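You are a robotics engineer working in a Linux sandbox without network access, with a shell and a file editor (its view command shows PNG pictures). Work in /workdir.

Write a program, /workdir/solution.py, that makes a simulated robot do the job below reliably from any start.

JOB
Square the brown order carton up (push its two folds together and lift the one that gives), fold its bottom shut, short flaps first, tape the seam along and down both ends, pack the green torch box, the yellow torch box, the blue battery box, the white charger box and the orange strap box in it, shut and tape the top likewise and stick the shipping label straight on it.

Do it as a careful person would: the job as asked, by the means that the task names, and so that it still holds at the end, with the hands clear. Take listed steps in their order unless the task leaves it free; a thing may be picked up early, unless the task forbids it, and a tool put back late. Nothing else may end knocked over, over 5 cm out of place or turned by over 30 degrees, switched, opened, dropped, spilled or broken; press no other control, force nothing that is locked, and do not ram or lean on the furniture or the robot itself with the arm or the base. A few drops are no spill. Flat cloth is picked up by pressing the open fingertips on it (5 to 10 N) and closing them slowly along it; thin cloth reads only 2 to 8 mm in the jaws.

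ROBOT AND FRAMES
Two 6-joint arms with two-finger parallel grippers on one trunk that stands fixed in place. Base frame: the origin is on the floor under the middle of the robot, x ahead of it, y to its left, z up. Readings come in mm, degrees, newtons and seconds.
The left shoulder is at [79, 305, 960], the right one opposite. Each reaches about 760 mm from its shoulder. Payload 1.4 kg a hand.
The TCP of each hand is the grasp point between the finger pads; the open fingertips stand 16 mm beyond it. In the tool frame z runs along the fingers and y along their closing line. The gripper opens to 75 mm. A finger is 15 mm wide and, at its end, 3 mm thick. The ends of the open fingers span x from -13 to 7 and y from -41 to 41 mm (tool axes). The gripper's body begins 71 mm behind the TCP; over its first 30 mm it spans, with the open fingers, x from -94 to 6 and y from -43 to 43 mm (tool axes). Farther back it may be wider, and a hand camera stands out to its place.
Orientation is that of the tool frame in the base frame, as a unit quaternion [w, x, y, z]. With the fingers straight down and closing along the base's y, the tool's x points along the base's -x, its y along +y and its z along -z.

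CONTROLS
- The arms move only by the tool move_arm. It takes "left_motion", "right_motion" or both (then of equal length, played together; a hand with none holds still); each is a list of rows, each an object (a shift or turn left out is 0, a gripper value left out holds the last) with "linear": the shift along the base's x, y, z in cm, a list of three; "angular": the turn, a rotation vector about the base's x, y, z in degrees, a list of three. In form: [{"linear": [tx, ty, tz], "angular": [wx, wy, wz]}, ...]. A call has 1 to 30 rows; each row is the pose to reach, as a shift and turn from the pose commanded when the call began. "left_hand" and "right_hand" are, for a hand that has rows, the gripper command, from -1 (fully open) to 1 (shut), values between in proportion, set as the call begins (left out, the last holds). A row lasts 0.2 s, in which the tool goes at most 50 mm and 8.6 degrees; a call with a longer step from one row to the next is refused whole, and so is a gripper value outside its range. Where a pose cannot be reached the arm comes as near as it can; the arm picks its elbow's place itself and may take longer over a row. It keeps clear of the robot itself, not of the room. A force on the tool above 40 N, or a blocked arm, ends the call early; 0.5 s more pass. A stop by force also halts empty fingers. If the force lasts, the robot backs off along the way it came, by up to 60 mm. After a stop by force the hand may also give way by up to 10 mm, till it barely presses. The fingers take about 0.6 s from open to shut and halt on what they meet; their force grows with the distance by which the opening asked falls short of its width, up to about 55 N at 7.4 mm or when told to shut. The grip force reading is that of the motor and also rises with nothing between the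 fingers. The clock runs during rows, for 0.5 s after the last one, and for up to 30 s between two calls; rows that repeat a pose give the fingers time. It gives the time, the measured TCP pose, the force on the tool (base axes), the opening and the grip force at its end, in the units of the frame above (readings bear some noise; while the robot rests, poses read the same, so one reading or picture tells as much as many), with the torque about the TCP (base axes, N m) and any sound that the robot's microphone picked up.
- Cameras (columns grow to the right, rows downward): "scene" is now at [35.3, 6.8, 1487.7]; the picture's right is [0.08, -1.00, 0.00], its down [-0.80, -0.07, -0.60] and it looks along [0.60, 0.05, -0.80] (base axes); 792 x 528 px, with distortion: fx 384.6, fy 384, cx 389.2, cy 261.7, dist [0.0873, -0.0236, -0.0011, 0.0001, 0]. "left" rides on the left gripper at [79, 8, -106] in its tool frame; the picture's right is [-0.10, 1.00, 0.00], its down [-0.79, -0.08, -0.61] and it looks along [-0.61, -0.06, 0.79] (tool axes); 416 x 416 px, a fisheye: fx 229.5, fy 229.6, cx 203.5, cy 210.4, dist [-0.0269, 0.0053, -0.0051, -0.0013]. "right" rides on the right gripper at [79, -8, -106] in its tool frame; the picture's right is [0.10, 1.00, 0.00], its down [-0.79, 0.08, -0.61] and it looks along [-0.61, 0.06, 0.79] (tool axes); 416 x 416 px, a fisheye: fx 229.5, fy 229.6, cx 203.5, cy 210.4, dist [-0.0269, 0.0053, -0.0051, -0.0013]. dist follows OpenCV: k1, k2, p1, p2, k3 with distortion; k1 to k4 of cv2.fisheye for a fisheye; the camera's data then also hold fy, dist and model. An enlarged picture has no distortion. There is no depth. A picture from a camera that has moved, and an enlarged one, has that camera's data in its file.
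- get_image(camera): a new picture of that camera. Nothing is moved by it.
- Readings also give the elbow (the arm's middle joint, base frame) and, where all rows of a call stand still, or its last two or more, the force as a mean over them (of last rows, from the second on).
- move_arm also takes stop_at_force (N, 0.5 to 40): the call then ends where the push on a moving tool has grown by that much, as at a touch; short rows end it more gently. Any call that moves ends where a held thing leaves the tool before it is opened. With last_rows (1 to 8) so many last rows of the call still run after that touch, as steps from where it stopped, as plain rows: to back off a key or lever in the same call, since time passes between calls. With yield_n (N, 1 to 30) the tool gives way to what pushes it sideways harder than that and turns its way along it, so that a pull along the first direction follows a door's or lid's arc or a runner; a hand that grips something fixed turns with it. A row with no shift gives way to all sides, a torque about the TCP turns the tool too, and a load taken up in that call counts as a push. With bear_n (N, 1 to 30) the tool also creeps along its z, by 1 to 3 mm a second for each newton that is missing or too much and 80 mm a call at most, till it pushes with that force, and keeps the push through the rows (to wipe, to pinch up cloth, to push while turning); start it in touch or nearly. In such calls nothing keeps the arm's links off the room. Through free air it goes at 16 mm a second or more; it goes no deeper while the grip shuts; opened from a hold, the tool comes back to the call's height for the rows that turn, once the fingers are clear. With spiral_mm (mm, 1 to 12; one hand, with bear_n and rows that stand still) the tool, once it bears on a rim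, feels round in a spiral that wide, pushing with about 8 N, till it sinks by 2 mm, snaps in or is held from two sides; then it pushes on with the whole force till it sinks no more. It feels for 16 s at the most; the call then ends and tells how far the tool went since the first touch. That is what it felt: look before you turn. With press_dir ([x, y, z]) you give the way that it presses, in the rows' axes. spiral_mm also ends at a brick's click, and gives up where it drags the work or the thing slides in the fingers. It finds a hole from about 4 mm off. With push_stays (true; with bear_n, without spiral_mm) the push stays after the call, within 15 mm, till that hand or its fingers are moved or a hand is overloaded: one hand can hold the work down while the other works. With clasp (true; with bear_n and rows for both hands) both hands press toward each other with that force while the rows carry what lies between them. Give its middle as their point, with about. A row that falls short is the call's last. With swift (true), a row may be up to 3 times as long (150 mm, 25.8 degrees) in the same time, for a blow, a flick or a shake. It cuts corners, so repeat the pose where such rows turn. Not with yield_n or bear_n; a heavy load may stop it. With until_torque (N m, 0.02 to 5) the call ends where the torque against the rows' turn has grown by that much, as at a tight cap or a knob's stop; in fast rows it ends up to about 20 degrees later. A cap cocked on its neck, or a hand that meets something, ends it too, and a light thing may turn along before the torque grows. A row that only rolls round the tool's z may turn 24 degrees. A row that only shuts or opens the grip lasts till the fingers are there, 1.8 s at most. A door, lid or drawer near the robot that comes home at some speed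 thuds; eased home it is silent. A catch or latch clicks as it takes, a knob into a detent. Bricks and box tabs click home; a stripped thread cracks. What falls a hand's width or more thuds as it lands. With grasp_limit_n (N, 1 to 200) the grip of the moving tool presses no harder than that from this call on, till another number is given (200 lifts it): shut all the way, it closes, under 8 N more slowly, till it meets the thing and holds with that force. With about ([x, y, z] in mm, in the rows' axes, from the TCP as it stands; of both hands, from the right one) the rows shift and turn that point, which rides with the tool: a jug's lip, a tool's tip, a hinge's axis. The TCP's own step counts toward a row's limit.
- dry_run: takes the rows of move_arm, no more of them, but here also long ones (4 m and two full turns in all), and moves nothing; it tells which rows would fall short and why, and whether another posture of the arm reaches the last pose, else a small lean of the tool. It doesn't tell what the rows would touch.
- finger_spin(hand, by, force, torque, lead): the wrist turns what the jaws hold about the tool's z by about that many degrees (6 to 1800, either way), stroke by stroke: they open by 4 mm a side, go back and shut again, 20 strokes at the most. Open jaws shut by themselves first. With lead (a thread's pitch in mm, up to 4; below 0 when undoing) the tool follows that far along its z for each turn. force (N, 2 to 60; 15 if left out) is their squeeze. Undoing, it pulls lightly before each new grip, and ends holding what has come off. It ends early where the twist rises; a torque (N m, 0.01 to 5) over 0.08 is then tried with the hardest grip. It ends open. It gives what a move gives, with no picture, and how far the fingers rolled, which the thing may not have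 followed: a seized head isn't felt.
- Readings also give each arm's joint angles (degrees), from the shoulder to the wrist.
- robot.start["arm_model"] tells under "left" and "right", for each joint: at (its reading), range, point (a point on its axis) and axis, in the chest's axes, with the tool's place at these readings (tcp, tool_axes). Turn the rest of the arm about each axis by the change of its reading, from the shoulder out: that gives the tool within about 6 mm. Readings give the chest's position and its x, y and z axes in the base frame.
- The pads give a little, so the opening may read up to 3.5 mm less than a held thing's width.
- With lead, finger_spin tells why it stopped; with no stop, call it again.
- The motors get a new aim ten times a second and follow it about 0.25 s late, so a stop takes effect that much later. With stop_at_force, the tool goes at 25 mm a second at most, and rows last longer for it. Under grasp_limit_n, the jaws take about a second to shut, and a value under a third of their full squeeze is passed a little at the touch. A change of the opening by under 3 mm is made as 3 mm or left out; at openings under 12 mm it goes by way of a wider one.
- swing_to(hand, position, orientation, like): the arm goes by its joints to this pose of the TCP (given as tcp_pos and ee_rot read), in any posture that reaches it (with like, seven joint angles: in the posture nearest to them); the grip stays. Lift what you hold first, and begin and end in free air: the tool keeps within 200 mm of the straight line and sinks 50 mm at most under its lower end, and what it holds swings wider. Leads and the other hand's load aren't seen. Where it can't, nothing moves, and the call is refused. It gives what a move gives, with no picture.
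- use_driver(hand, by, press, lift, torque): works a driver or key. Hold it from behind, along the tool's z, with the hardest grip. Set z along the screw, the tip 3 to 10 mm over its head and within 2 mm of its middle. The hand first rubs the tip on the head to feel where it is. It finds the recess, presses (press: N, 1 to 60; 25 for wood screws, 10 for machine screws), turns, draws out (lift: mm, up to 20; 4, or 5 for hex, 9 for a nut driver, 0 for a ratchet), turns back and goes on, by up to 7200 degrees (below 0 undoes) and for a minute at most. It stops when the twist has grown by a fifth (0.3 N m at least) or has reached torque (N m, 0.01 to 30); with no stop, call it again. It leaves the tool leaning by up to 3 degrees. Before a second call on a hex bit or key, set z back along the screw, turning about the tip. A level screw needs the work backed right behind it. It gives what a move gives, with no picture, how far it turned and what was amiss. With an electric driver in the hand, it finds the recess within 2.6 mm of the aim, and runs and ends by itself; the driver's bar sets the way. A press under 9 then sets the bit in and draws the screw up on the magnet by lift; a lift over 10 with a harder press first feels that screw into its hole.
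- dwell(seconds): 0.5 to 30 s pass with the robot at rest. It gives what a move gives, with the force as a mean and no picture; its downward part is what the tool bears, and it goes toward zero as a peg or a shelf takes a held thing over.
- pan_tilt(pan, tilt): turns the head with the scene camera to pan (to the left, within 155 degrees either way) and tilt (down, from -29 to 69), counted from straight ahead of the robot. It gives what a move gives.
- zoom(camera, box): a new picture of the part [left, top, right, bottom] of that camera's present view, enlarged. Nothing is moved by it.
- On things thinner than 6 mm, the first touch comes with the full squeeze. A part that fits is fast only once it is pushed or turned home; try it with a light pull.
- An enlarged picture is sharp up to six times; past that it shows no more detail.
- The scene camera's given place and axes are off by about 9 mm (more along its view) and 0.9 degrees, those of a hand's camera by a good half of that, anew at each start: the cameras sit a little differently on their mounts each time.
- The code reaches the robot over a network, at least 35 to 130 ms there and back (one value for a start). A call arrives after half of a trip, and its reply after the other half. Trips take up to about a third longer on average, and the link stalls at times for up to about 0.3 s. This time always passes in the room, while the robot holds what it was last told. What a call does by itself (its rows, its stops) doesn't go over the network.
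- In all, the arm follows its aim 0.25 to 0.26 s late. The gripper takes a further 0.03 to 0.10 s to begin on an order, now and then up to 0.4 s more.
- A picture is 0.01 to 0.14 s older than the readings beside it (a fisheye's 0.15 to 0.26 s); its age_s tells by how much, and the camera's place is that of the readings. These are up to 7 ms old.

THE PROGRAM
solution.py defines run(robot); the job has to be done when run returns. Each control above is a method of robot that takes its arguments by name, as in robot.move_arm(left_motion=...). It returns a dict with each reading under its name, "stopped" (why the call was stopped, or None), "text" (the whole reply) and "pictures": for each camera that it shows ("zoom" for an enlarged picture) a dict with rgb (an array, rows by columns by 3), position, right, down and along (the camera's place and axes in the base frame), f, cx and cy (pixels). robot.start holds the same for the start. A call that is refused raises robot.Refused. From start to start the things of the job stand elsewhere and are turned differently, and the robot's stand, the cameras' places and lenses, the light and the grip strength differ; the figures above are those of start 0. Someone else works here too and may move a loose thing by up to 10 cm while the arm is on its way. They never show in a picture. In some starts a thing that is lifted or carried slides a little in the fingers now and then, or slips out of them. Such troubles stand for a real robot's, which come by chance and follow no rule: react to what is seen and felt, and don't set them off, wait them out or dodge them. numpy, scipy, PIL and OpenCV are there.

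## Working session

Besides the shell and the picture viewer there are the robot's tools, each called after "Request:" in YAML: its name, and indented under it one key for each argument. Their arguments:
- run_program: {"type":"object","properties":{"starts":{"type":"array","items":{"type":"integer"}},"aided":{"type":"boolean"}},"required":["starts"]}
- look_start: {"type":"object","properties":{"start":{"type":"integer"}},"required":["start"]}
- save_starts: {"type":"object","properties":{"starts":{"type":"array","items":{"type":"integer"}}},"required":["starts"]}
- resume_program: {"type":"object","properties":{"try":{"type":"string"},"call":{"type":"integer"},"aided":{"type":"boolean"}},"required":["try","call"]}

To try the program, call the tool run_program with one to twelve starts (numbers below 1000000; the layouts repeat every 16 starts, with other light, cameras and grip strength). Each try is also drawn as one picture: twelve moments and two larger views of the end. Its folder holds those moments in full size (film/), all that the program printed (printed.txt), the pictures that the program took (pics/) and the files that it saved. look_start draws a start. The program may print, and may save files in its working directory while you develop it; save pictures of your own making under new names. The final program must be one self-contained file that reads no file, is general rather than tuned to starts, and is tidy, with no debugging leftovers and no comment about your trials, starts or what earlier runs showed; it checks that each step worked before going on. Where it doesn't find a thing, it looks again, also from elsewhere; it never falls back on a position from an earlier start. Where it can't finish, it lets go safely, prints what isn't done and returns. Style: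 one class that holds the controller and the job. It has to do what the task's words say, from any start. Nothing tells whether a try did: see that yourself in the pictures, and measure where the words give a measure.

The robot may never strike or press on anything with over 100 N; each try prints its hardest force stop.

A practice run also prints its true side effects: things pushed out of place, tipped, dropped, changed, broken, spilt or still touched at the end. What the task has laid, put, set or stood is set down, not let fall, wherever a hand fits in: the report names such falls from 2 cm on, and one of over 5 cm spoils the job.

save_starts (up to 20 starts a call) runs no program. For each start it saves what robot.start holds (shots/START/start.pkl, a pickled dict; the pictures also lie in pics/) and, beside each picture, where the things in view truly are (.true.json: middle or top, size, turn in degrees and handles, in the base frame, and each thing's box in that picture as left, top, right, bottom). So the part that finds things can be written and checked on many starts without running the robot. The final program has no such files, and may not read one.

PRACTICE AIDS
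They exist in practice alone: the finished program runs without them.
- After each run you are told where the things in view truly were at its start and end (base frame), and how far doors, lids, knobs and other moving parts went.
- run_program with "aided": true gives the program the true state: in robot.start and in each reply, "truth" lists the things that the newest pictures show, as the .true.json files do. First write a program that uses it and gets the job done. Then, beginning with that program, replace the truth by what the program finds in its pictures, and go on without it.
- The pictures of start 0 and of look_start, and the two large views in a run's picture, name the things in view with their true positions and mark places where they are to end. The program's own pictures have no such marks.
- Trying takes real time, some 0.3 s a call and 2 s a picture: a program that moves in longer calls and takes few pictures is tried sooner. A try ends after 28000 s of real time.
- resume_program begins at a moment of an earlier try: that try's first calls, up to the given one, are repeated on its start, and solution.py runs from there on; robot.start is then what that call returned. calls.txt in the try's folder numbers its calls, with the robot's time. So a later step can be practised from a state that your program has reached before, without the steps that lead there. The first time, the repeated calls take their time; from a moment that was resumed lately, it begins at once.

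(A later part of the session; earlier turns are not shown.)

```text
start 2010: the program ran to its end; ended at 1558 s after 732 calls; force stops 0; side effects: none; picture: runs/170_start2010/film.png
truly, at the start (base frame, mm): green torch box middle [430.0, 571.0, 776.0], turned 71.0 degrees; brown order carton inside top [461.0, 220.0, 833.0], turned -78.0 degrees; yellow torch box middle [515.0, 542.0, 776.0], turned 71.0 degrees; blue battery box middle [574.0, 467.0, 759.0], turned 71.0 degrees; white charger box middle [608.0, 565.0, 765.0], turned 71.0 degrees; orange strap box middle [657.0, 493.0, 760.0], turned 71.0 degrees; shipping label middle [631.0, -324.0, 823.0], turned -91.0 degrees; brown order carton back bottom flap middle [448.0, 33.0, 752.0], turned to 0.0 degrees (shut 90.0, open 0.0); brown order carton front bottom flap middle [411.0, 209.0, 742.0], turned to 0.0 degrees (shut 90.0, open 0.0); brown order carton left bottom flap middle [407.0, 244.0, 749.0], turned to 0.0 degrees (shut 90.0, open 0.0); brown order carton back wall middle [540.0, 53.0, 752.0], turned to 178.0 degrees (shut 90.0, open 0.0); brown order carton left wall middle [495.0, 263.0, 749.0], turned to 2.0 degrees (shut 90.0, open 0.0); brown order carton back top flap middle [632.0, 73.0, 752.0], turned to 0.0 degrees (shut 90.0, open 0.0); red tape gun middle [568.0, -167.0, 777.0], turned -1.0 degrees; brown order carton front top flap middle [594.0, 248.0, 742.0], turned to 0.0 degrees (shut 90.0, open 0.0)
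truly, at the end (base frame, mm): brown order carton middle [542.0, 46.0, 790.0], turned -87.0 degrees; green torch box middle [513.0, 36.0, 775.0], turned -87.0 degrees; brown order carton inside top [451.0, 42.0, 748.0], turned -87.0 degrees; yellow torch box middle [390.0, 18.0, 775.0], turned -87.0 degrees; blue battery box middle [453.0, -7.0, 758.0], turned -85.0 degrees; white charger box middle [448.0, 92.0, 764.0], turned 92.0 degrees; orange strap box middle [452.0, -8.0, 781.0], turned -84.0 degrees; shipping label middle [407.0, 40.0, 840.0], turned -1.0 degrees
truly, parts that move: brown order carton back bottom flap turns from 90 (shut) to 0 (open) degrees: 0 at the start, -15 to 90.3 on the way, 90 at the end; brown order carton front bottom flap turns from 90 (shut) to 0 (open) degrees: 0 at the start, -13.4 to 90.3 on the way, 90 at the end; brown order carton left bottom flap turns from 90 (shut) to 0 (open) degrees: 0 at the start, 0 to 105.2 on the way, 89.7 at the end; brown order carton back wall turns from 90 (shut) to 0 (open) degrees: 178 at the start, 45 to 178 on the way, 89.6 at the end; brown order carton left wall turns from 90 (shut) to 0 (open) degrees: 2 at the start, 2 to 135 on the way, 90.4 at the end; brown order carton back top flap turns from 90 (shut) to 0 (open) degrees: 0 at the start, -12.5 to 90.3 on the way, 89.6 at the end; brown order carton front top flap turns from 90 (shut) to 0 (open) degrees: 0 at the start, -14.5 to 90.3 on the way, 90.3 at the end; brown order carton right bottom flap turns from 90 (shut) to 0 (open) degrees: -0 at the start, -0 to 107.7 on the way, 89.7 at the end
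Trouble in trying to rub the label down: the label is not straight
Trouble in trying to rub the label down: the label is not straight
Trouble in trying to rub the label down: the label is not straight
Trouble in trying to rub the label down: the label is not straight
Not done: rub the label down

start 2011: the program ran to its end; ended at 1527 s after 757 calls; force stops 0; side effects: none; picture: runs/170_start2011/film.png
truly, at the start (base frame, mm): green torch box middle [569.0, 613.0, 776.0], turned 5.0 degrees; brown order carton inside top [474.0, 174.0, 833.0], turned -91.0 degrees; yellow torch box middle [576.0, 523.0, 776.0], turned 5.0 degrees; blue battery box middle [531.0, 439.0, 759.0], turned 5.0 degrees; white charger box middle [635.0, 448.0, 765.0], turned 5.0 degrees; orange strap box middle [589.0, 373.0, 760.0], turned 5.0 degrees; shipping label middle [563.0, -381.0, 823.0], turned -96.0 degrees; brown order carton back bottom flap middle [419.0, -5.0, 752.0], turned to 0.0 degrees (shut 90.0, open 0.0); brown order carton front bottom flap middle [423.0, 175.0, 742.0], turned to 0.0 degrees (shut 90.0, open 0.0); brown order carton back wall middle [513.0, -6.0, 752.0], turned to 178.0 degrees (shut 90.0, open 0.0); brown order carton left bottom flap middle [427.0, 210.0, 749.0], turned to 0.0 degrees (shut 90.0, open 0.0); brown order carton left wall middle [517.0, 209.0, 749.0], turned to 2.0 degrees (shut 90.0, open 0.0); brown order carton back top flap middle [607.0, -8.0, 752.0], turned to 0.0 degrees (shut 90.0, open 0.0); red tape gun middle [512.0, -220.0, 777.0], turned -6.0 degrees; order board middle [579.0, 493.0, 744.0], turned 5.0 degrees; brown order carton left top flap middle [607.0, 207.0, 749.0], turned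 to 0.0 degrees (shut 90.0, open 0.0)
truly, at the end (base frame, mm): brown order carton middle [531.0, -1.0, 790.0], turned -98.0 degrees; green torch box middle [499.0, -14.0, 775.0], turned -98.0 degrees; brown order carton inside top [440.0, 12.0, 748.0], turned -98.0 degrees; yellow torch box middle [376.0, -5.0, 775.0], turned -98.0 degrees; blue battery box middle [432.0, -31.0, 758.0], turned -97.0 degrees; white charger box middle [447.0, 62.0, 764.0], turned -100.0 degrees; orange strap box middle [436.0, -36.0, 781.0], turned -96.0 degrees; shipping label middle [400.0, 16.0, 841.0], turned -4.0 degrees
truly, parts that move: brown order carton back bottom flap turns from 90 (shut) to 0 (open) degrees: 0 at the start, -15.6 to 90.3 on the way, 90 at the end; brown order carton front bottom flap turns from 90 (shut) to 0 (open) degrees: 0 at the start, -13.9 to 90.3 on the way, 90 at the end; brown order carton back wall turns from 90 (shut) to 0 (open) degrees: 178 at the start, 45 to 178 on the way, 90.4 at the end; brown order carton left bottom flap turns from 90 (shut) to 0 (open) degrees: 0 at the start, 0 to 104.7 on the way, 89.7 at the end; brown order carton left wall turns from 90 (shut) to 0 (open) degrees: 2 at the start, 2 to 135 on the way, 89.6 at the end; brown order carton back top flap turns from 90 (shut) to 0 (open) degrees: 0 at the start, -13.4 to 90.3 on the way, 89.5 at the end; brown order carton left top flap turns from 90 (shut) to 0 (open) degrees: 0 at the start, 0 to 97.6 on the way, 90 at the end; brown order carton right bottom flap turns from 90 (shut) to 0 (open) degrees: -0 at the start, -0 to 106.5 on the way, 89.7 at the end
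Trouble in trying to rub the label down: the label is not straight
Trouble in trying to rub the label down: the label is not straight
Trouble in trying to rub the label down: the label is not straight
Trouble in trying to rub the label down: the label is not straight
Not done: rub the label down
```

```bash
cd /workdir; cat src/g_label.py; cat runs/170_start2002/printed.txt | tail -30
```

```text
    # ------------------------------------------------------------ the label

    def pinching(self, L, pitch, height=0.0):
        """The right hand's pose that has the near end of a label at L between its fingertips."""
        return L @ at_tip(vec(PINCH_DEPTH - LABEL_SIZE[0] / 2, 0, height), rot(Y, pitch) @ rot(X, 90) @ frame(X, -Z))

    def label_at(self, L, profile):
        """The pose near L at which a label with the given profile is seen, and how well it fits there."""
        def model(*place):
            return [label_parts(level(*place, L[2, 3]), profile)]

        view = self.close_up(L[:3, 3], 100)
        scores = [likeness(view, 'white')]
        place = fitted(view, scores, model, vec(*L[:2, 3], heading(L)), (5, 5, 3))
        return level(*place, L[2, 3]), agreement(view, scores, model(*place))

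    def take_label(self):
        for height in (2, 2, 10, -6):
            self.see_label()
            L = self.poses['label']
            T, back = self.pinching(L, 28, height + self.droop['right']), -L[:3, 0]
            self.travel(right=shifted(T, 50 * back), grip={'right': 28})
            self.see_label()
            if rows_between(L, self.poses['label'], 6, 4) > 1:
                continue
            self.go(right=shifted(T, 18 * back), step=10, rest=2)
            self.go(right=shifted(T, self.lag('right').clip(-8, 8)), step=8, rest=2)
            self.grip('right', 0, rest=6)
            self.go(right=[shifted(T, 12 * back + 8 * Z), shifted(T, 35 * back + 30 * Z), shifted(T, 50 * back + 100 * Z)], step=7, rest=3)
            view = self.close_up(L[:3, 3], 100)
            if agreement(view, [likeness(view, 'white')], [label_parts(L, FLAT)]) < 0.5:
                self.load['right'] = strung(((0, 0, 30), (0, -12, 85), 38))
                return
            self.park('right')
        raise RuntimeError('the label could not be taken')

    def label_place(self):
        """Where the label belongs: lengthwise on the near flap, as the instruction card shows it."""
        return self.rim() @ pose((-45, 0, CARD / 2), rot(Z, 90))

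    def pressing_top(self, x, y, height, force=0.0):
        """The left hand with its shut fingers on the shut carton."""
        tip = apply(self.rim(), (x, y, CARD / 2 + height))
        return loaded('left', over_end('left', tip, 40, 0), (-force * Z, tip))

    def gauge_top(self):
        """Feel the carton's top with the empty fingers, held as they will bring the label."""
        def above(height):
            return {'right': self.pinching(self.label_place(), 27, height)}

        self.reach_for(lambda: above(70), self.see_carton, grip={'right': 0})
        self.touch_height = 16 + self.feel_down(above(16), step=6)['right'][2]
        self.go(**above(70), step=15, rest=0)

    def lay_label(self):
        """Let the label down on the carton, free end first, line it up by sight and press that end on before the fingers leave it."""
        self.overview()
        self.see_carton(with_shear=True)
        if self.load['right'] is None:
            self.gauge_top()
            self.take_label()
        self.travel(right=self.pinching(self.label_place(), 22, self.touch_height + 75), step=25)
        self.load['right'] = np.zeros((0, 4))  # still held, but no longer masked in pictures
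        self.see_carton()
        L = self.label_place()
        for pitch, height, profile, shift, turn in ((22, 12, LANDING, 6, 3), (27, 1, LANDED, 4, 1)):
            for _ in range(4):
                self.go(right=self.pinching(L, pitch, self.touch_height + height), step=6, rest=3)
                self.see_carton()
                seen, fit = self.label_at(self.label_place(), profile)
                if fit < 0.4:
                    raise RuntimeError('the label is not where the fingers should hold it')
                if rows_between(seen, self.label_place(), shift, turn) < 1:
                    break
                L = self.label_place() @ inverse(seen) @ L
        self.travel(left=self.pressing_top(-45, 30, 35), grip={'left': 0})
        self.go(left=[self.pressing_top(-45, 30, 0, force) for force in (0, 9)], step=7, rest=3)
        self.load['right'] = None
        self.grip('right', 12)
        self.go(right=[shifted(self.aim['right'], height * Z - back * L[:3, 0]) for back, height in ((30, 0), (60, 40))], step=6)
        self.go(left=[self.pressing_top(-45, 30, height) for height in (0, 35)], step=10)

    def rub_label(self):
        """Press the label on in its middle, then rub all over it, line by line."""
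        def finger(x, y, force, height=0.0, drag=0.0):
            tip = apply(L, (x, y, height))
            return loaded('right', at_tip(tip, self.rim()[:3, :3] @ rot(Z, -20) @ rot(X, 22) @ DOWN), (drag * L[:3, 0] - force * Z, tip))

        pin = functools.partial(self.pressing_top, 0, 108)
        self.park('right')
        self.reach_for(lambda: {'left': pin(30)}, self.see_carton, grip={'left': 0})
        self.go(left=[pin(0), pin(0, 9)], step=10)
        self.see_carton()
        L, fit = self.label_at(self.label_place(), FLAT)
        if fit < 0.6:
            raise RuntimeError('the label does not lie on the carton')
        self.travel(right=finger(0, 0, 0, 30), grip={'right': 0})
        for x in (0, 40, -40):
            self.go(right=[finger(x, 0, 0, 12), finger(x, 0, 0), finger(x, 0, 10)], step=8, rest=3)
            self.go(right=[finger(x, 0, 0), finger(x, 0, 0, 12)], step=15, rest=0)
        for y in (0, -15, 15, -29, 29):
            self.go(right=[finger(0, y, 0, 12), finger(0, y, 0), finger(0, y, 6)], step=10, rest=0)
            for side in (1, -1):
                self.go(right=finger(side * 58, y, 6, drag=side * 3.5), step=12)
            self.go(right=[finger(-58, y, 0), finger(-58, y, 0, 12)], step=15, rest=0)
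        self.go([pin(0), pin(40)], finger(-55, 0, 0, 50), step=15)
        self.park()
        self.see_carton(with_shear=True)
        L, fit = self.label_at(self.label_place(), FLAT)
        if fit < 0.6 or rows_between(L, self.label_place(), 12, 3) > 1:
            raise RuntimeError('the label is not straight')

Trouble in trying to rub the label down: the label is not straight
Trouble in trying to rub the label down: the label is not straight
Trouble in trying to rub the label down: the label is not straight
Trouble in trying to rub the label down: the label is not straight
Not done: rub the label down
```

```bash
cd /workdir; for s in 2008 2001 2000 2010 2011; do echo == $s; cat runs/170_start$s/printed.txt | tail -30 | cut -c1-300; done; cat src/z_end.py
```

```text
== 2008
Trouble in trying to pack the green box: an arm cannot go where it should
Trouble in trying to pack the green box: an arm cannot go where it should
Trouble in trying to pack the green box: the green box could not be taken
Trouble in trying to pack the green box: the green box could not be taken
Not done: pack the green box; pack the yellow box; pack the blue box; pack the white box; pack the orange box; fold the top shut; tape the top; put the tape gun back; lay the label on the carton; rub the label down
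== 2001
Trouble in trying to pack the blue box: stopped in row 27 (left hand): the held thing left the tool; the commanded pose is now the measured one
Trouble in trying to pack the blue box: the blue box is not to be seen
Trouble in trying to pack the blue box: the blue box is not to be seen
Trouble in trying to pack the blue box: the blue box is not to be seen
Not done: pack the blue box; pack the white box; pack the orange box; fold the top shut; tape the top; put the tape gun back; lay the label on the carton; rub the label down
== 2000
Trouble in trying to pack the yellow box: stopped in row 26 (left hand): the held thing left the tool; the commanded pose is now the measured one
Trouble in trying to pack the white box: the white box could not be taken
Trouble in trying to pack the white box: the white box could not be taken
Trouble in trying to pack the white box: the white box could not be taken
The carton is packed, taped and labelled.
== 2010
Trouble in trying to rub the label down: the label is not straight
Trouble in trying to rub the label down: the label is not straight
Trouble in trying to rub the label down: the label is not straight
Trouble in trying to rub the label down: the label is not straight
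Not done: rub the label down
== 2011
Trouble in trying to rub the label down: the label is not straight
Trouble in trying to rub the label down: the label is not straight
Trouble in trying to rub the label down: the label is not straight
Trouble in trying to rub the label down: the label is not straight
Not done: rub the label down
    def steps(self):
        return [('find the things', self.survey),
                ('lay the tape gun ready', self.lay_gun_ready),
                ('square the carton up', self.square_up),
                ('stand it bottom up', self.stand_carton),
                ('fold the bottom shut', self.fold_flaps),
                ('tape the bottom', self.tape_seam),
                ('turn it upright', functools.partial(self.stand_carton, prefer_y=70)),
                *((f'pack the {colour} box', functools.partial(self.pack_box, colour)) for colour in GOODS),
                ('fold the top shut', self.fold_flaps),
                ('tape the top', self.tape_seam),
                ('put the tape gun back', self.put_gun_back),
                ('lay the label on the carton', self.lay_label),
                ('rub the label down', self.rub_label)]

    def let_go(self):
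        """Take the hands off, put down what they still hold and park them. A hand that holds untaped flaps shut stays."""
        hands = ('right',) if self.holding_flaps else HANDS
        for hand in hands:
            self.back_off(hand)
        if self.load['left'] is not None:
            self.put_box_back()
        if self.load['right'] is not None and 'gun' not in self.solids:
            if not self.holding_flaps:
                self.travel(left=ALOFT)
            self.lay_gun(self.poses['gun ready'])
        self.park(*hands)

    def succeeds(self, name, step, tries=4):
        for attempt in range(tries):
            try:
                if attempt:
                    self.let_go()
                    self.overview()
                step()
                return True
            except RuntimeError as trouble:
                print(f'Trouble in trying to {name}: {trouble}')
        return False

    def work(self):
        steps = self.steps()
        for index, (name, step) in enumerate(steps):
            if not self.succeeds(name, step):
                self.holding_flaps = False
                self.succeeds('let go', self.let_go)
                print('Not done:', '; '.join(name for name, _ in steps[index:]))
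                return
        print('The carton is packed, taped and labelled.')


def run(robot):
    CartonPacker(robot).work()
```

```bash
cd /workdir; cat src/f_pack.py
```

```text
    # ------------------------------------------------------------ packing

    def plan_grip(self, colour, B, offset, obstacles):
        """The most upright way to take a box at B: the tool's pose, its lean along the box and its opening. None if there is none."""
        size = GOODS[colour]
        opening = min(FULL_OPENING, size[1] + 26)
        tilts = np.linspace(-11, 11, 9)  # jaws that are tilted more only wedge on a box's edges
        options = sorted(itertools.product((0, 180), (0, -7, 7, -14, 14), tilts), key=lambda option: abs(option[1]) + abs(option[2]))
        grips = np.array([B @ pose(R=rot(Z, flip)) @ box_grip(size, offset, lean, tilt) for flip, lean, tilt in options])
        rooms = [self.room('left', poses, obstacles, opening) + 6 for poses in (grips, grips @ pose(-55 * Z))]
        margins = [solve('left', poses)[1] for poses in (shifted(grips, -15 * Z), shifted(grips, 25 * Z) @ pose(-45 * Z))]
        for wanted in (4, 1):
            for T, (_, lean, _), room in zip(grips, options, np.min(rooms + margins, 0)):
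                if room > wanted:
                    return T, lean, opening
        return None

    def neighbours(self, colour):
        """The boxes on the table that are of the same kind: fingers that take a torch box stay above the small ones."""
        return [other for other in (TORCHES if colour in TORCHES else SMALL_GOODS) if other != colour and other in self.solids]

    def clearing_move(self, colour, offset):
        """Which box to slide, and how, to bring a box within reach and leave room for the fingers beside it."""
        B, names = self.poses[colour], self.neighbours(colour)
        inward = unit((LEFT_SHOULDER - B[:3, 3]) * (1, 1, 0))
        reach = next((distance for distance in range(0, 150, 5) if self.plan_grip(colour, shifted(B, distance * inward), offset, [])), 150)
        nearest_x = corners(self.solids['order board'])[0][:, 0].min()
        for distance, name, axis, sign in itertools.product(() if reach else (20, 35, 55, 80), (colour, *names), (0, 1), (1, -1)):
            shift = sign * distance * self.poses[name][:3, axis]
            moved = {**self.poses, name: shifted(self.poses[name], shift)}
            if shift @ inward < -0.3 * distance or moved[name][0, 3] < nearest_x and shift[0] < -10:
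                continue
            if gap_to_solids(placed(moved[name], box_beads(GOODS[name])), self.obstacles(name, 'order board'), floor=0) > -6 and self.plan_grip(
                    colour, moved[colour], offset, [solid(moved[other], (0, 0, 0), np.add(GOODS[other], 8)) for other in names]):
                return name, shift
        return colour, (reach + (12 if reach and colour in TORCHES else 30)) * inward

    def make_way(self, colour, shift):
        """Slide on ahead the boxes that a box's shift would run into, or leave no room for a finger beside."""
        B, distance = self.poses[colour], np.linalg.norm(shift)
        shares = np.linspace(0, 1, int(distance / 4) + 2)
        swept = placed(shifted(B, shares[:, None] * shift), box_beads(GOODS[colour]))
        for other in GOODS:
            if other in self.solids and (self.poses[other] - B)[:3, 3] @ shift > 25 * distance:
                gaps = gap_to_solids(swept, self.solids[other], floor=0)
                tight = gaps < min(gaps[0] - 1, (22 if other in TORCHES else 14) if other in self.neighbours(colour) else 0)
                if tight[:-2].any():
                    self.slide_box(other, (1 - shares[tight.argmax()]) * shift)

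    def slide_box(self, colour, shift):
        """Hook the shut fingers behind a box and draw it along. Where they cannot get behind it, they draw it a little by its top."""
        self.make_way(colour, shift)
        self.see_box(colour)
        B, size, back = self.poses[colour], np.array(GOODS[colour]), -unit(shift)
        edge = np.min(size[:2] / 2 / (np.abs(back @ B[:3, :2]) + 1e-6))
        obstacles, options = self.obstacles(colour, 'order board'), []
        for beyond, slant, side in itertools.product((9, 5, 0, -5, -14), range(20, 72, 4), (1, -1)):
            tip = B[:3, 3] + (edge + beyond) * back + (size[2] / 2 - max(0, beyond) / 2) * Z
            T = at_tip(tip, frame(back * np.tan(np.radians(slant)) - Z, side * np.cross(Z, back)))
            room = self.room('left', np.array([T, shifted(T, 30 * Z), shifted(T, shift / 3)]), obstacles, 0).min()
            options.append((1.5 * min(room, 6) + beyond - 0.1 * slant - 99 * (room < -3), beyond, T, tip))
        merit, beyond, T, tip = max(options, key=lambda option: option[0])
        if merit < -50:
            raise RuntimeError(f'the {colour} box is out of reach')
        distance, press = (np.linalg.norm(shift), -2.2 * Z) if beyond >= 5 else (min(np.linalg.norm(shift), 35), -3.5 * Z)
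        self.travel(left=shifted(T, 30 * Z), grip={'left': 0})
        self.go(left=[T, loaded('left', T, (press, tip))], step=10, rest=2)
        start, pull = self.tool('left'), 0.0
        for _ in range(3):
            lacking = distance + 3 + (self.tool('left') - start)[:3, 3] @ back
            if lacking > 3:
                pull += min(lacking, 25) if pull else lacking
                self.go(left=loaded('left', shifted(T, -pull * back), (press - 2 * back, tip - pull * back)), step=8, rest=2)
        self.go(left=[shifted(T, (5 - distance) * back + height * Z) for height in (0, 50)], step=20)
        self.set_box(colour, shifted(B, -distance * back))
        self.park('left')
        self.see_box(colour)

    def close_on(self, colour, T):
        """Bring the open jaws down round a box and shut them. The height of a small box's grip is felt from what it lies on."""
        size, up = GOODS[colour], -T[:3, 2]
        if colour in TORCHES:
            if self.descend('left', T, 45 * up) > 16:
                return False
        else:
            rise = size[2] - 11 - self.opening['left'] / 2 * abs(T[2, 1])
            higher = self.descend('left', shifted(T, -rise * up), (rise + 35) * up, beyond=12)
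            self.go(left=shifted(T, (higher + 2) * up), step=8, rest=2)
        self.grip('left', 0, rest=8, grasp_limit_n=BOX_SQUEEZE)
        return self.width('left') > min(size) - 6

    def lift_box(self, colour, T, offset, lean):
        """Grip a box with the tool at T and lift it clear. Returns whether the jaws have it."""
        size, opening = GOODS[colour], self.opening['left']
        if self.close_on(colour, T):
            self.box_taken_at = self.tool('left')
            self.go(left=shifted(T, 15 * Z), step=5, rest=3)
            if self.width('left') > min(size) - 6:
                self.load['left'] = placed(inverse(box_grip(size, offset, lean)), box_beads(size))
                self.solids.pop(colour, None)
                self.go(left=shifted(T, 25 * Z) @ pose(-45 * Z), step=15)
                return True
        self.grip('left', opening)
        self.go(left=T @ pose(-55 * Z))
        return False

    def take_box(self, colour, offset):
        """Returns the tool's lean along the box."""
        misses, aimed_at = 0, pose()
        for attempt in range(10):
            for other in self.neighbours(colour) if attempt else ():
                self.see_box(other)
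            view = self.see_box(colour)
            B = self.poses[colour]
            plan = self.plan_grip(colour, B, offset, self.obstacles(colour, 'order board', *(SMALL_GOODS if colour in TORCHES else ())))
            if plan is None:
                self.slide_box(*self.clearing_move(colour, offset))
                continue
            T, lean, opening = plan
            T = shifted(T, (0, 9, -9)[misses % 3] * B[:3, 1])
            self.travel(left=T @ pose(-55 * Z), grip={'left': opening})
            seen_there_again, aimed_at = rows_between(aimed_at, B, 4, 4) < 1, B
            if seen_there_again or not self.box_has_moved(colour, view):
                if self.lift_box(colour, T, offset, lean):
                    return lean
                misses += 1
            self.park('left')
        raise RuntimeError(f'the {colour} box could not be taken')

    def rake(self, top):
        """Draw a torch box in the carton, its top given in the floor's frame, away from what it lies against.

        One finger feels for a gap behind the box. Where there is none, it drags the box by the edge of its top.
        """
        def finger(beyond, height):
            y = np.clip(top[1] + back * (width / 2 + beyond), -WIDTH / 2, WIDTH / 2)
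            return floor @ at_tip(vec(np.clip(top[0], -15, 15), y, height), rot(X, 0.13 * y) @ frame(-Z, X), y=-39 * back)

        floor, width = self.floor(), GOODS['green'][1]
        distance = 24 * len(self.packed) - top[1]
        back = -np.sign(distance)
        self.enter(finger(-12, top[2]), grip={'left': FULL_OPENING})
        height = top[2] + self.descend('left', finger(-12, top[2]), 30 * Z, beyond=12)
        for beyond in (4, 0, 8, -4, 12, -8):
            self.go(left=shifted(self.tool('left'), 15 * Z), step=15, rest=0)
            if self.descend('left', finger(beyond, height - 22), 42 * Z) < 13:
                break
        self.go(left=shifted(self.aim['left'], floor[:3, :3] @ (-0.5 * top[0], distance - 12 * back, 0)), step=6, rest=2)
        self.go(left=shifted(self.tool('left'), 45 * Z), step=15, rest=0)

    def fish_out(self, colour):
        """Take up a torch box that has fallen into the carton. Where it does not show, it lies behind the near wall."""
        misses = 0
        for _ in range(7):
            B, floor, (_, width, height) = self.box_inside(colour), self.floor(), GOODS[colour]
            beside = (WIDTH - CARD - width) / 2
            obstacles = self.solids['carton'] + [solid(floor, (0, -beside, height / 2), (LENGTH, width, height))] * len(self.packed)
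            plan = None if B is None else self.plan_grip(colour, B, 0, obstacles)
            if plan is None:
                self.rake(vec(0, beside, height) if B is None else apply(inverse(floor) @ B, height / 2 * Z))
            else:
                T, lean, opening = plan
                T = shifted(T, (0, 8, -8)[misses % 3] * B[:3, 1])
                self.enter(T, grip={'left': opening})
                if self.lift_box(colour, T, 0, lean):
                    self.go(left=self.entry(T)[::-1], step=20)
                    return lean
                misses += 1
            self.leave()
        raise RuntimeError(f'the {colour} box cannot be found or taken up again')

    def lies_outside(self, colour):
        """Whether a box is still on the table, or has fallen back on it."""
        if colour not in self.solids and (colour in SMALL_GOODS or self.box_inside(colour) is None):
            with contextlib.suppress(RuntimeError):
                self.see_box(colour)
        return colour in self.solids

    def put_box_back(self):
        T = self.box_taken_at
        self.travel(left=shifted(T, 25 * Z) @ pose(-45 * Z), step=28)
        self.go(left=[shifted(T, 15 * Z), T], step=10, rest=3)
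        self.load['left'] = None
        self.grip('left', min(self.width('left') + 16, FULL_OPENING))
        self.go(left=T @ pose(-55 * Z))

    def floor(self):
        """Frame in the middle of the upright carton's floor, with x along the carton and y toward the robot."""
        return level(*self.place, TABLE + 2 * CARD + 0.5) @ pose(R=rot(Z, 90))

    def entry(self, T):
        """The way down between the flaps, in the middle of the carton, toward the tool's pose T."""
        floor = self.floor()
        middle = shifted(T, -0.7 * floor[:3, 1] * (floor[:3, 1] @ (T - floor)[:3, 3]) - T[2, 3] * Z)
        return [within_reach('left', shifted(middle, height * Z), -floor[:3, 0]) for height in (1000, 960, 920, 885)]

    def enter(self, T, grip=None):
        way = self.entry(T)
        self.travel(left=way[0], grip=grip, step=30)
        self.go(left=way[1:], step=20, rest=0)

    def leave(self):
        self.go(left=self.entry(self.aim['left'])[::-1], step=25)
        self.park('left')

    def roomiest(self, poses):
        """Of the left tool's poses in the carton, the one that keeps the hand and wrist farthest from the flaps."""
        beads = self.beads('left', solve('left', np.array(poses))[0], 45)[:, UPPER_BEADS:]
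        high = np.flatnonzero(beads[0, :, 2] > TABLE + DEPTH)
        return poses[gap_to_solids(beads[:, high], self.carton_at()).argmax()]

    def set_in(self, T, beyond, gap):
        """Set the left hand's box down in the carton with the tool at about T, and open the jaws by gap."""
        self.enter(T)
        for shift, slack in ((0, 12), (8, 12), (-8, 12), (16, 12), (-16, 12), (0, 27)):
            if self.descend('left', shifted(T, shift * self.floor()[:3, 1]), 72 * Z, beyond) < slack + beyond:
                self.go(left=shifted(self.aim['left'], -0.6 * min(self.lag('left')[2] + 3, 0) * Z), step=8)
                self.load['left'] = None
                self.grip('left', self.width('left') + gap)
                if self.width('left') < self.opening['left'] - 1.2:
                    self.grip('left', self.width('left') - 2)
                return
        raise RuntimeError('something is in the way in the carton')

    def push_to_wall(self, side):
        """Feel the top of the torch box just set in, and push it to its wall. Returns the frame of the lane beside it."""
        def fingers(y, z):
            return floor @ at_tip(vec(5, side * y, z), rot(X, -7 * (side < 0)) @ frame(-Z, X))

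        floor, (_, width, height) = self.floor(), GOODS['green']
        outward = side * floor[:3, 1]
        self.go(left=shifted(self.aim['left'], 55 * Z), step=15, rest=0)
        self.grip('left', 0, rest=2)
        higher = self.descend('left', fingers(35, height), 28 * Z, beyond=12)
        if abs(higher) > 18:
            raise RuntimeError('the torch box does not lie flat in the carton')
        floor = shifted(floor, higher * Z)
        self.go(left=fingers(35, height + 20), step=15, rest=0)
        for y in (-8, 0, -16, 8):
            if self.descend('left', fingers(y, height - 22), 42 * Z) < 13:
                self.go(left=shifted(self.aim['left'], (40 - y) * outward), step=6, rest=2)
                face = outward @ (apply(self.tool('left'), (0, 0, 12)) - floor[:3, 3]) + 4
                self.go(left=shifted(self.aim['left'], -20 * outward), step=10, rest=0)
                return shifted(floor, outward * (face - (WIDTH - CARD) / 2 + width))
        raise RuntimeError('the torch boxes lie askew')

    def pack_box(self, colour):
        """The torch boxes go along the walls, blue and white in the lane between them, and orange on top of blue."""
        if colour in self.packed:
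            return
        size, lane = GOODS[colour], None
        side = 1 if colour in ('yellow', 'white') else -1
        self.park()
        if colour in TORCHES:
            lean = self.take_box(colour, 0) if self.lies_outside(colour) else self.fish_out(colour)
            self.see_carton()
            hold = box_grip(size, 0, lean, -7 * (side < 0))
            self.set_in(self.roomiest([self.floor() @ pose((x, 35 * side, size[2] / 2)) @ hold for x in range(-25, 26, 5)]), 12, 12)
            self.packed.append(colour)
            lane = self.push_to_wall(side)
        elif not self.lies_outside(colour) and self.box_inside(colour) is not None:
            print(f'The {colour} box has slipped into the carton, where the fingers cannot get at it.')
            self.packed.append(colour)
            return
        else:
            self.take_box(colour, 18 * side)
            self.see_carton()
            # The fingers thicken upward, so they stop short of the floor in order not to wedge in the lane.
            height = {'blue': 36, 'white': 41, 'orange': 53}[colour]
            tcp = self.floor() @ self.middle_lane @ pose((23 * side, 0, height))
            self.set_in(self.roomiest([tcp @ pose(R=rot(Y, lean) @ frame(-Z, X)) for lean in range(-12, 13, 2)]), 0, 5)
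            self.packed.append(colour)
        self.go(left=shifted(self.aim['left'], 55 * Z), step=15, rest=2)
        if self.lag('left')[2] > 14:
            self.grip('left', max(0, self.width('left') - 6))
        self.leave()
        self.grip('left', 40, rest=1, grasp_limit_n=200)
        self.see_carton()
        if lane is not None:
            self.middle_lane = inverse(self.floor()) @ lane
```

```bash
cd /workdir; cat src/c_sight.py; ls runs/170_start2008 runs/170_start2008/film; ls runs/170_start2008/pics | wc -l; ls runs/170_start2008/pics | tail -8; tail -5 runs/170_start2008/calls.txt | cut -c1-250
```

```text
    # ------------------------------------------------------------ seeing

    def unhidden(self, view, bare=False):
        """Per pixel: 0 where an arm or, unless bare, what it holds is in the way, else 1."""
        clear = np.ones(view['rgb'].shape[:2], np.float32)
        for hand in HANDS:
            beads = self.beads(hand, solve(hand, self.tool(hand))[0], self.width(hand), bare)
            depths = (beads[:, :3] - view['position']) @ view['along']
            beads, depths = beads[depths > 60], depths[depths > 60]
            for pixel, radius in zip(project(view, beads[:, :3]), view['f'] * (1.15 * beads[:, 3] + 11) / depths):
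                cv2.circle(clear, tuple(int(value) for value in pixel.clip(-9000, 9000)), int(radius), 0, -1)
        return clear

    def overview(self):
        """The head's whole view, with its colours worked out and what lies beyond the table masked."""
        view = remounted(self.call('get_image', camera='scene')['pictures']['scene'], self.mount)
        if self.tint is None:
            self.tint = table_tint(view)
        values, unhidden = chroma(view), self.unhidden(view)
        light = table_light(values, self.tint, unhidden)
        self.head = dict(view, size=view['rgb'].shape[1::-1], rgb=None, lights=np.dstack([values[..., 2], light]))
        tiles = corners(solid(pose(), (x, y, TABLE), (130, 200, 0)) for x in range(215, 1020, 130) for y in range(-700, 701, 200))
        return dict(view, tones=tones(values, self.tint, light), unhidden=unhidden * (outline(view, tiles) > 0), print=3)

    def close_up(self, point, radius, bare=False):
        """An enlarged view from the head of what lies within radius of a point, matched to the overview's exposure."""
        size = np.array(self.head['size'])
        half = radius * self.head['f'] / np.dot(point - self.head['position'], self.head['along'])
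        half = np.clip(half, size[1] / 12, size[1] / 2) * size / size[1]
        middle = np.clip(project(self.head, point), half, size - half)
        left, top, right, bottom = box = [int(value) for value in (*(middle - half), *(middle + half))]
        view = halved(remounted(self.call('zoom', camera='scene', box=box)['pictures']['zoom'], self.mount))
        values, unhidden = chroma(view), self.unhidden(view, bare)
        before, light = np.moveaxis(cv2.resize(self.head['lights'][top:bottom, left:right], unhidden.shape[::-1]), -1, 0)
        exposure = np.median((values[..., 2] - before)[unhidden >= unhidden.max()])
        strokes = 3 if view['f'] < 600 else 5  # pixels across printed strokes
        return dict(view, tones=tones(values, self.tint, light + exposure), unhidden=unhidden, print=strokes)

    def calibrate(self):
        views = []
        for pan, tilt in ((-45, 66), (-30, 35), (30, 35), (45, 66), (0, 68), (0, 53)):
            self.call('pan_tilt', pan=pan, tilt=tilt)
            views.append(self.call('get_image', camera='scene')['pictures']['scene'])
        self.mount = mounting_error(views)

    def search(self, view, scores, model, height, yaws, joined=5):
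        """The places (x, y, yaw) at which a model fits patches of its colour, the best first."""
        def cover(place):
            return covered(view, scores, model(*place))

        def fit(place):
            return agreement(view, scores, model(*place))

        def centred(point, yaw):
            moments = cv2.moments(outline(view, sum(model(*point[:2], yaw)[::2], [])) * view['unhidden'])
            middle = on_plane(view, vec(moments['m10'], moments['m01']) / (moments['m00'] + 1), height)
            return vec(*(2 * point - middle)[:2], yaw)

        points = patches(view, scores[0], height, joined)
        behind, beside, _ = apply(inverse(self.poses['card']), points).T
        groups = [sorted((centred(point, yaw) for yaw in yaws), key=cover)[-4:] for point in points[(behind < 0) | (abs(beside) > 260)]]
        found = [max((fitted(view, scores, model, trial, (12, 12, 8), rounds=1) for trial in group), key=cover)
                 for group in sorted(groups, key=lambda group: fit(group[-1]))[-5:]]
        return sorted((place for place in found if fit(place) > 0), key=fit, reverse=True)

    def locate(self, name, scoring, model, height, radius, yaws, guess=None, joined=5, good=0.6, around=None):
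        """A thing's place (x, y, yaw) and a view of it. It is sought at guess, around a point, all over, then with the head turned."""
        def guesses():
            if guess is not None:
                yield guess
            for point in (guess, around):
                if point is not None:
                    view = self.close_up(vec(*point[:2], height), radius + 170)
                    yield from self.search(view, scoring(view), model, height, yaws, joined)[:2]
            for pan in (0, 30, -30):
                if pan:
                    self.call('pan_tilt', pan=pan, tilt=50)
                view = self.overview()
                if pan:
                    self.call('pan_tilt', pan=0, tilt=53)
                    self.overview()
                yield from self.search(view, scoring(view), model, height, yaws, joined)[:3]

        for trial in guesses():
            near = self.close_up(vec(*trial[:2], height), radius)
            scores = scoring(near)
            if trial is guess and in_sight(near, model(*guess)) < 0.25 and covered(near, scores[:1], model(*guess)) > -20:
                return guess, near
            turns = (0, 180, 30, 210, -30, 150) if len(scores) > 1 else (0,)
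            place = max((fitted(near, scores, model, trial + (0, 0, turn), (8, 8, 4)) for turn in turns),
                        key=lambda place: covered(near, scores, model(*place)))
            if agreement(near, scores, model(*place)) > good:
                return place, near
        raise RuntimeError(f'the {name} is not to be seen')

    def known_place(self, name):
        return vec(*self.poses[name][:2, 3], heading(self.poses[name])) if name in self.poses else None

    def body(self, place=None, shear=None):
        """Frame at the middle of the carton's walls, with z toward its upper (or near) end."""
        place = self.place if place is None else place
        if self.lying:
            rise = CARD + WIDTH / 2 * np.sin(np.radians(self.shear if shear is None else shear))
            return level(*place, TABLE + rise) @ pose(R=rot(Y, -90))
        return level(*place, TABLE + DEPTH / 2 + (FLAP if self.lower == OPEN else CARD / 2))

    def carton_at(self, place=None, shear=None, upper=None):
        return carton_solids(self.body(place, shear), self.shear if shear is None else shear,
                             self.upper if upper is None else upper, self.lower)

    def set_carton(self, place=None, **state):
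        self.place = self.place if place is None else np.array(place, float)
        vars(self).update(state)
        self.solids['carton'] = self.carton_at()

    def see_carton(self, with_shear=False):
        """The carton's place, and the angle between its walls as long as that can change."""
        def model(x, y, yaw, shear=self.shear):
            return [corners(self.carton_at((x, y, yaw), shear))]

        def scoring(view):
            flaps = [solid(self.rim(), (15, 0, 55), (WIDTH + 50, LENGTH + 50, 110))] if self.upper == HALF_SHUT else []
            contents = [solid(self.rim(), (0, 0, -35), (WIDTH, LENGTH - 40, 0))] if self.packed else []
            if self.packed and self.upper == SHUT:
                contents = [solid(self.label_place(), (0, 0, 0), (LABEL_SIZE[0] + 50, LABEL_SIZE[1] + 40, 0))]
            score = likeness(view, 'brown') * (outline(view, corners(flaps)) == 0)
            score = np.where(outline(view, corners(self.solids['card'])) > 0, score.clip(-1, 0), score)
            return [np.where(outline(view, corners(contents)) > 0, score.clip(0), score)]

        (x, y, yaw), view = self.locate('carton', scoring, model, self.body((0, 0, 0))[2, 3], 260, range(-45, 46, 15), self.place,
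                                        good=0.3 if self.upper in (BENT, HALF_SHUT) else 0.55)
        place = vec(x, y, wrap(yaw, 180))
        if with_shear or self.shear > 45 and self.lower == OPEN and self.upper in (OPEN, SPLAYED, BENT):
            *place, self.shear = fitted(view, scoring(view), model, vec(*place, self.shear), (5, 5, 2, 4))
        self.set_carton(place)
        return view

    def see_posture(self):
        """Which way up the squared carton is. Its outline hardly tells, but its top is plain, taped or a dark opening."""
        def from_middle():
            return FLAP / 2 * ((self.upper == OPEN) - (self.lower == OPEN)) * self.body()[:3, 2] * (-1, -1, 0)

        try:
            view = self.see_carton()
        except RuntimeError:
            self.lying ^= self.upper == self.lower
            view = self.see_carton()
        middle, before = self.place - from_middle(), (self.lying, self.upper)
        xs, ys = np.meshgrid(np.arange(-65, 66, 5), np.arange(-90, 91, 5))
        top = apply(level(*middle), np.stack([xs, ys, np.full(xs.shape, WIDTH + CARD)], -1))
        brightness, tape = (sampled(view, image, top)[0] for image in (view['tones'][2], likeness(view, 'tape')))
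        other_end = max(self.upper, self.lower)
        if (tape > 0).mean(0).max() > 0.65:
            self.lying, self.upper, self.lower = False, other_end, OPEN
        else:
            self.lying, self.upper, self.lower = np.ptp(np.percentile(brightness, (10, 90))) < 0.55, OPEN, other_end
        if (self.lying, self.upper) != before:
            self.set_carton(middle + from_middle())
            self.see_carton()

    def see_tube(self):
        """The lying carton's place and the angle between its walls."""
        view = self.close_up(vec(*self.place[:2], TABLE + 70), 290)
        scores = [likeness(view, 'brown')]

        def model(x, y, yaw, shear):
            return [corners(self.carton_at((x, y, yaw), np.clip(shear, 2, 135)))]

        x, y, _ = next(iter(patches(view, scores[0], TABLE + 70, 5)), (*self.place[:2], 0))
        found = [fitted(view, scores, model, vec(x, y, self.place[2], shear), (12, 12, 5, 12)) for shear in (5, 50, 90)]
        best = max(found, key=lambda parameters: agreement(view, scores, model(*parameters)))
        self.set_carton(best[:3], shear=float(np.clip(best[3], 2, 135)))
        if agreement(view, scores, model(*best)) < 0.6:
            self.see_carton()

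    def without(self, view, *names):
        """The view with the named things masked."""
        parts = corners(part for name in names for part in self.solids.get(name, ()))
        return dict(view, unhidden=view['unhidden'] * (outline(view, parts) == 0))

    def see_gun(self):
        def scoring(view):
            return [likeness(self.without(view, 'carton'), 'red')]

        place, _ = self.locate('tape gun', scoring, lambda *place: [gun_red_parts(level(*place, GUN_HEIGHT))], GUN_HEIGHT + 20,
                               190, range(0, 360, 15), self.known_place('gun'), joined=25)
        self.set_gun(level(*place, GUN_HEIGHT))

    def set_gun(self, G):
        self.poses['gun'], self.solids['gun'] = G, gun_solids(G)

    def see_label(self):
        def model(*place):
            return [label_parts(level(*place, LABEL_HEIGHT), FLAT)]

        (x, y, yaw), _ = self.locate('label', lambda view: [likeness(view, 'white')], model, LABEL_HEIGHT, 110, range(-45, 46, 15),
                                     self.known_place('label'))
        label = self.poses['label'] = level(x, y, wrap(yaw, 180), LABEL_HEIGHT)
        self.solids['feeder'] = [solid(label, (26, 0, -38), (114, 116, 76)), solid(label, (0, 0, 0), (*LABEL_SIZE, 2))]

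    def resting(self, colour, x, y, yaw):
        """The pose of a box at a place on its board, or beside it."""
        outside = max((max(np.abs(apply(inverse(T), (x, y, 0))[:2]) - half[:2]) for T, half in self.solids.get('order board', [])), default=-99)
        return level(x, y, yaw, np.interp(outside, (-10, 20), (BOARD_TOP, TABLE)) + GOODS[colour][2] / 2)

    def box_model(self, colour):
        return lambda *place: box_layers(self.resting(colour, *place), np.array(GOODS[colour]), self.head['position'])

    def box_scoring(self, colour, glaring=False):
        """Scores a view for a box, leaving out other things and the boxes that may be in front of it. A glaring top looks white."""
        def distance(name):
            return np.linalg.norm((self.poses[name][:3, 3] - self.head['position'])[:2]) if name in self.poses else np.inf

        def scoring(view):
            view = self.without(view, 'carton', 'gun', 'feeder', *hiding)
            top, *others = box_scores(view, colour)
            if glaring:
                near_colour = cv2.dilate(likeness(view, colour), np.ones((int(view['f'] / 7),) * 2)) > 0.5
                top = np.where(near_colour, np.maximum(top, likeness(view, 'white')), top)
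            return [top, *others]

        lost = colour not in self.solids
        hiding = [name for name in GOODS if name != colour and (glaring or lost or distance(name) < distance(colour) - 30)]
        return scoring

    def see_box(self, colour, glaring=False):
        length, _, height = GOODS[colour]
        others = [self.poses[name][:3, 3] for name in GOODS if name in self.solids]
        try:
            place, view = self.locate(colour + ' box', self.box_scoring(colour, glaring), self.box_model(colour), BOARD_TOP + height / 2,
                                      length / 2 + 50, range(0, 360, 20), self.known_place(colour), good=0.45,
                                      around=np.mean(others, 0) if others else None)
        except RuntimeError:
            if glaring:
                raise
            return self.see_box(colour, glaring=True)
        self.set_box(colour, self.resting(colour, *place))
        return view

    def box_inside(self, colour):
        """The pose of a box that shows on the upright carton's floor, or None."""
        def model(*place):
            return box_layers(level(*place, height), np.array(GOODS[colour]), view['position'])

        self.see_carton()
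        view, height = self.close_up(self.rim()[:3, 3], 170), self.floor()[2, 3] + GOODS[colour][2] / 2
        view['unhidden'] *= outline(view, corners([solid(self.rim(), FLAP * Z, (WIDTH - 12, LENGTH - 12, 0))])) > 0
        scores = box_scores(view, colour)
        for trial in self.search(view, scores, model, height, range(0, 360, 20))[:1]:
            place = max((fitted(view, scores, model, trial + (0, 0, turn), (8, 8, 4)) for turn in (0, 180)),
                        key=lambda place: covered(view, scores, model(*place)))
            if agreement(view, scores, model(*place)) > 0.45:
                return level(*place, height)
        return None

    def box_has_moved(self, colour, before):
        """Whether a box, of which the hand may now hide a part, fits its known place worse than in an earlier view."""
        layers = self.box_model(colour)(*self.known_place(colour))
        now = self.close_up(self.poses[colour][:3, 3], GOODS[colour][0] / 2 + 50)
        fits = [agreement(view, [score * now['unhidden'] for score in self.box_scoring(colour)(view)], layers) for view in (before, now)]
        return fits[1] < fits[0] - 0.25

    def set_box(self, colour, B):
        self.poses[colour], self.solids[colour] = B, [solid(B, (0, 0, 0), GOODS[colour])]

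    def see_card(self):
        def model(*place):
            return [corners([sign_solid(level(*place))])]

        view = self.overview()
        white = [cv2.morphologyEx(likeness(view, 'white'), cv2.MORPH_CLOSE, np.ones((25, 25))) * view['unhidden']]
        trial = max((vec(x, y, 0) for x in range(500, 900, 40) for y in range(-200, 350, 50)), key=lambda place: covered(view, white, model(*place)))
        self.poses['card'] = level(*fitted(view, white, model, trial, (20, 20, 4)))
        self.solids['card'] = [sign_solid(self.poses['card'])]

    def see_scale(self):
        """Correct the head camera's place along its view by the known size of the flat carton."""
        def model(x, y, yaw, nearer):
            return [[part - nearer * view['along'] * (0, 0, 1) for part in corners(self.carton_at((x, y, yaw)))]]

        view = self.see_carton()
        nearer = fitted(view, [likeness(view, 'brown')], model, vec(*self.place, -OUTLINE_GAIN), (3, 3, 1, 8))[3]
        self.mount[2] += np.clip(nearer + OUTLINE_GAIN, -20, 20)
        self.overview()
        self.see_carton()

    def see_boards(self):
        """The two boards, each of which lies under some of the things."""
        goods = np.mean([self.poses[colour][:2, 3] for colour in GOODS], 0)
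        tools = (self.poses['label'][:2, 3] + 2 * self.poses['gun'][:2, 3]) / 3
        for name, size, middle, yaw in (('order board', (210, 320, 8), goods, heading(self.poses['green'])),
                                        ('tools board', (340, 270, 8), tools, heading(self.poses['label']))):
            def model(*place, size=size):
                return [corners([solid(level(*place), (0, 0, 4), size)])]

            near = self.close_up(vec(*middle, TABLE), 260)
            self.poses[name] = level(*fitted(near, [likeness(near, 'slate')], model, vec(*middle, yaw), (25, 25, 4)))
            self.solids[name] = [solid(self.poses[name], (0, 0, 4), size)]

    def survey(self):
        self.travel(PARKED, PARKED, grip={'left': 0, 'right': 0})
        self.calibrate()
        self.see_card()
        self.see_scale()
        self.see_gun()
        self.see_label()
        for colour in 2 * list(GOODS):  # the second time it is known which box hides which
            self.see_box(colour)
        self.see_boards()

runs/170_start2008:
calls.txt
film
film.png
pics
printed.txt
solution.py

runs/170_start2008/film:
00_0s.png
01_24s.png
02_59s.png
03_118s.png
04_190s.png
05_299s.png
06_479s.png
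07_593s.png
08_740s.png
09_879s.png
10_1127s.png
11_1328s.png
490
740_zoom.json
740_zoom.png
741_zoom.json
741_zoom.png
742_zoom.json
742_zoom.png
744_zoom.json
744_zoom.png
691 1321.5 s move_arm
692 1324.9 s move_arm
693 1325.9 s move_arm
694 1326.9 s move_arm
695 1328.1 s move_arm
```

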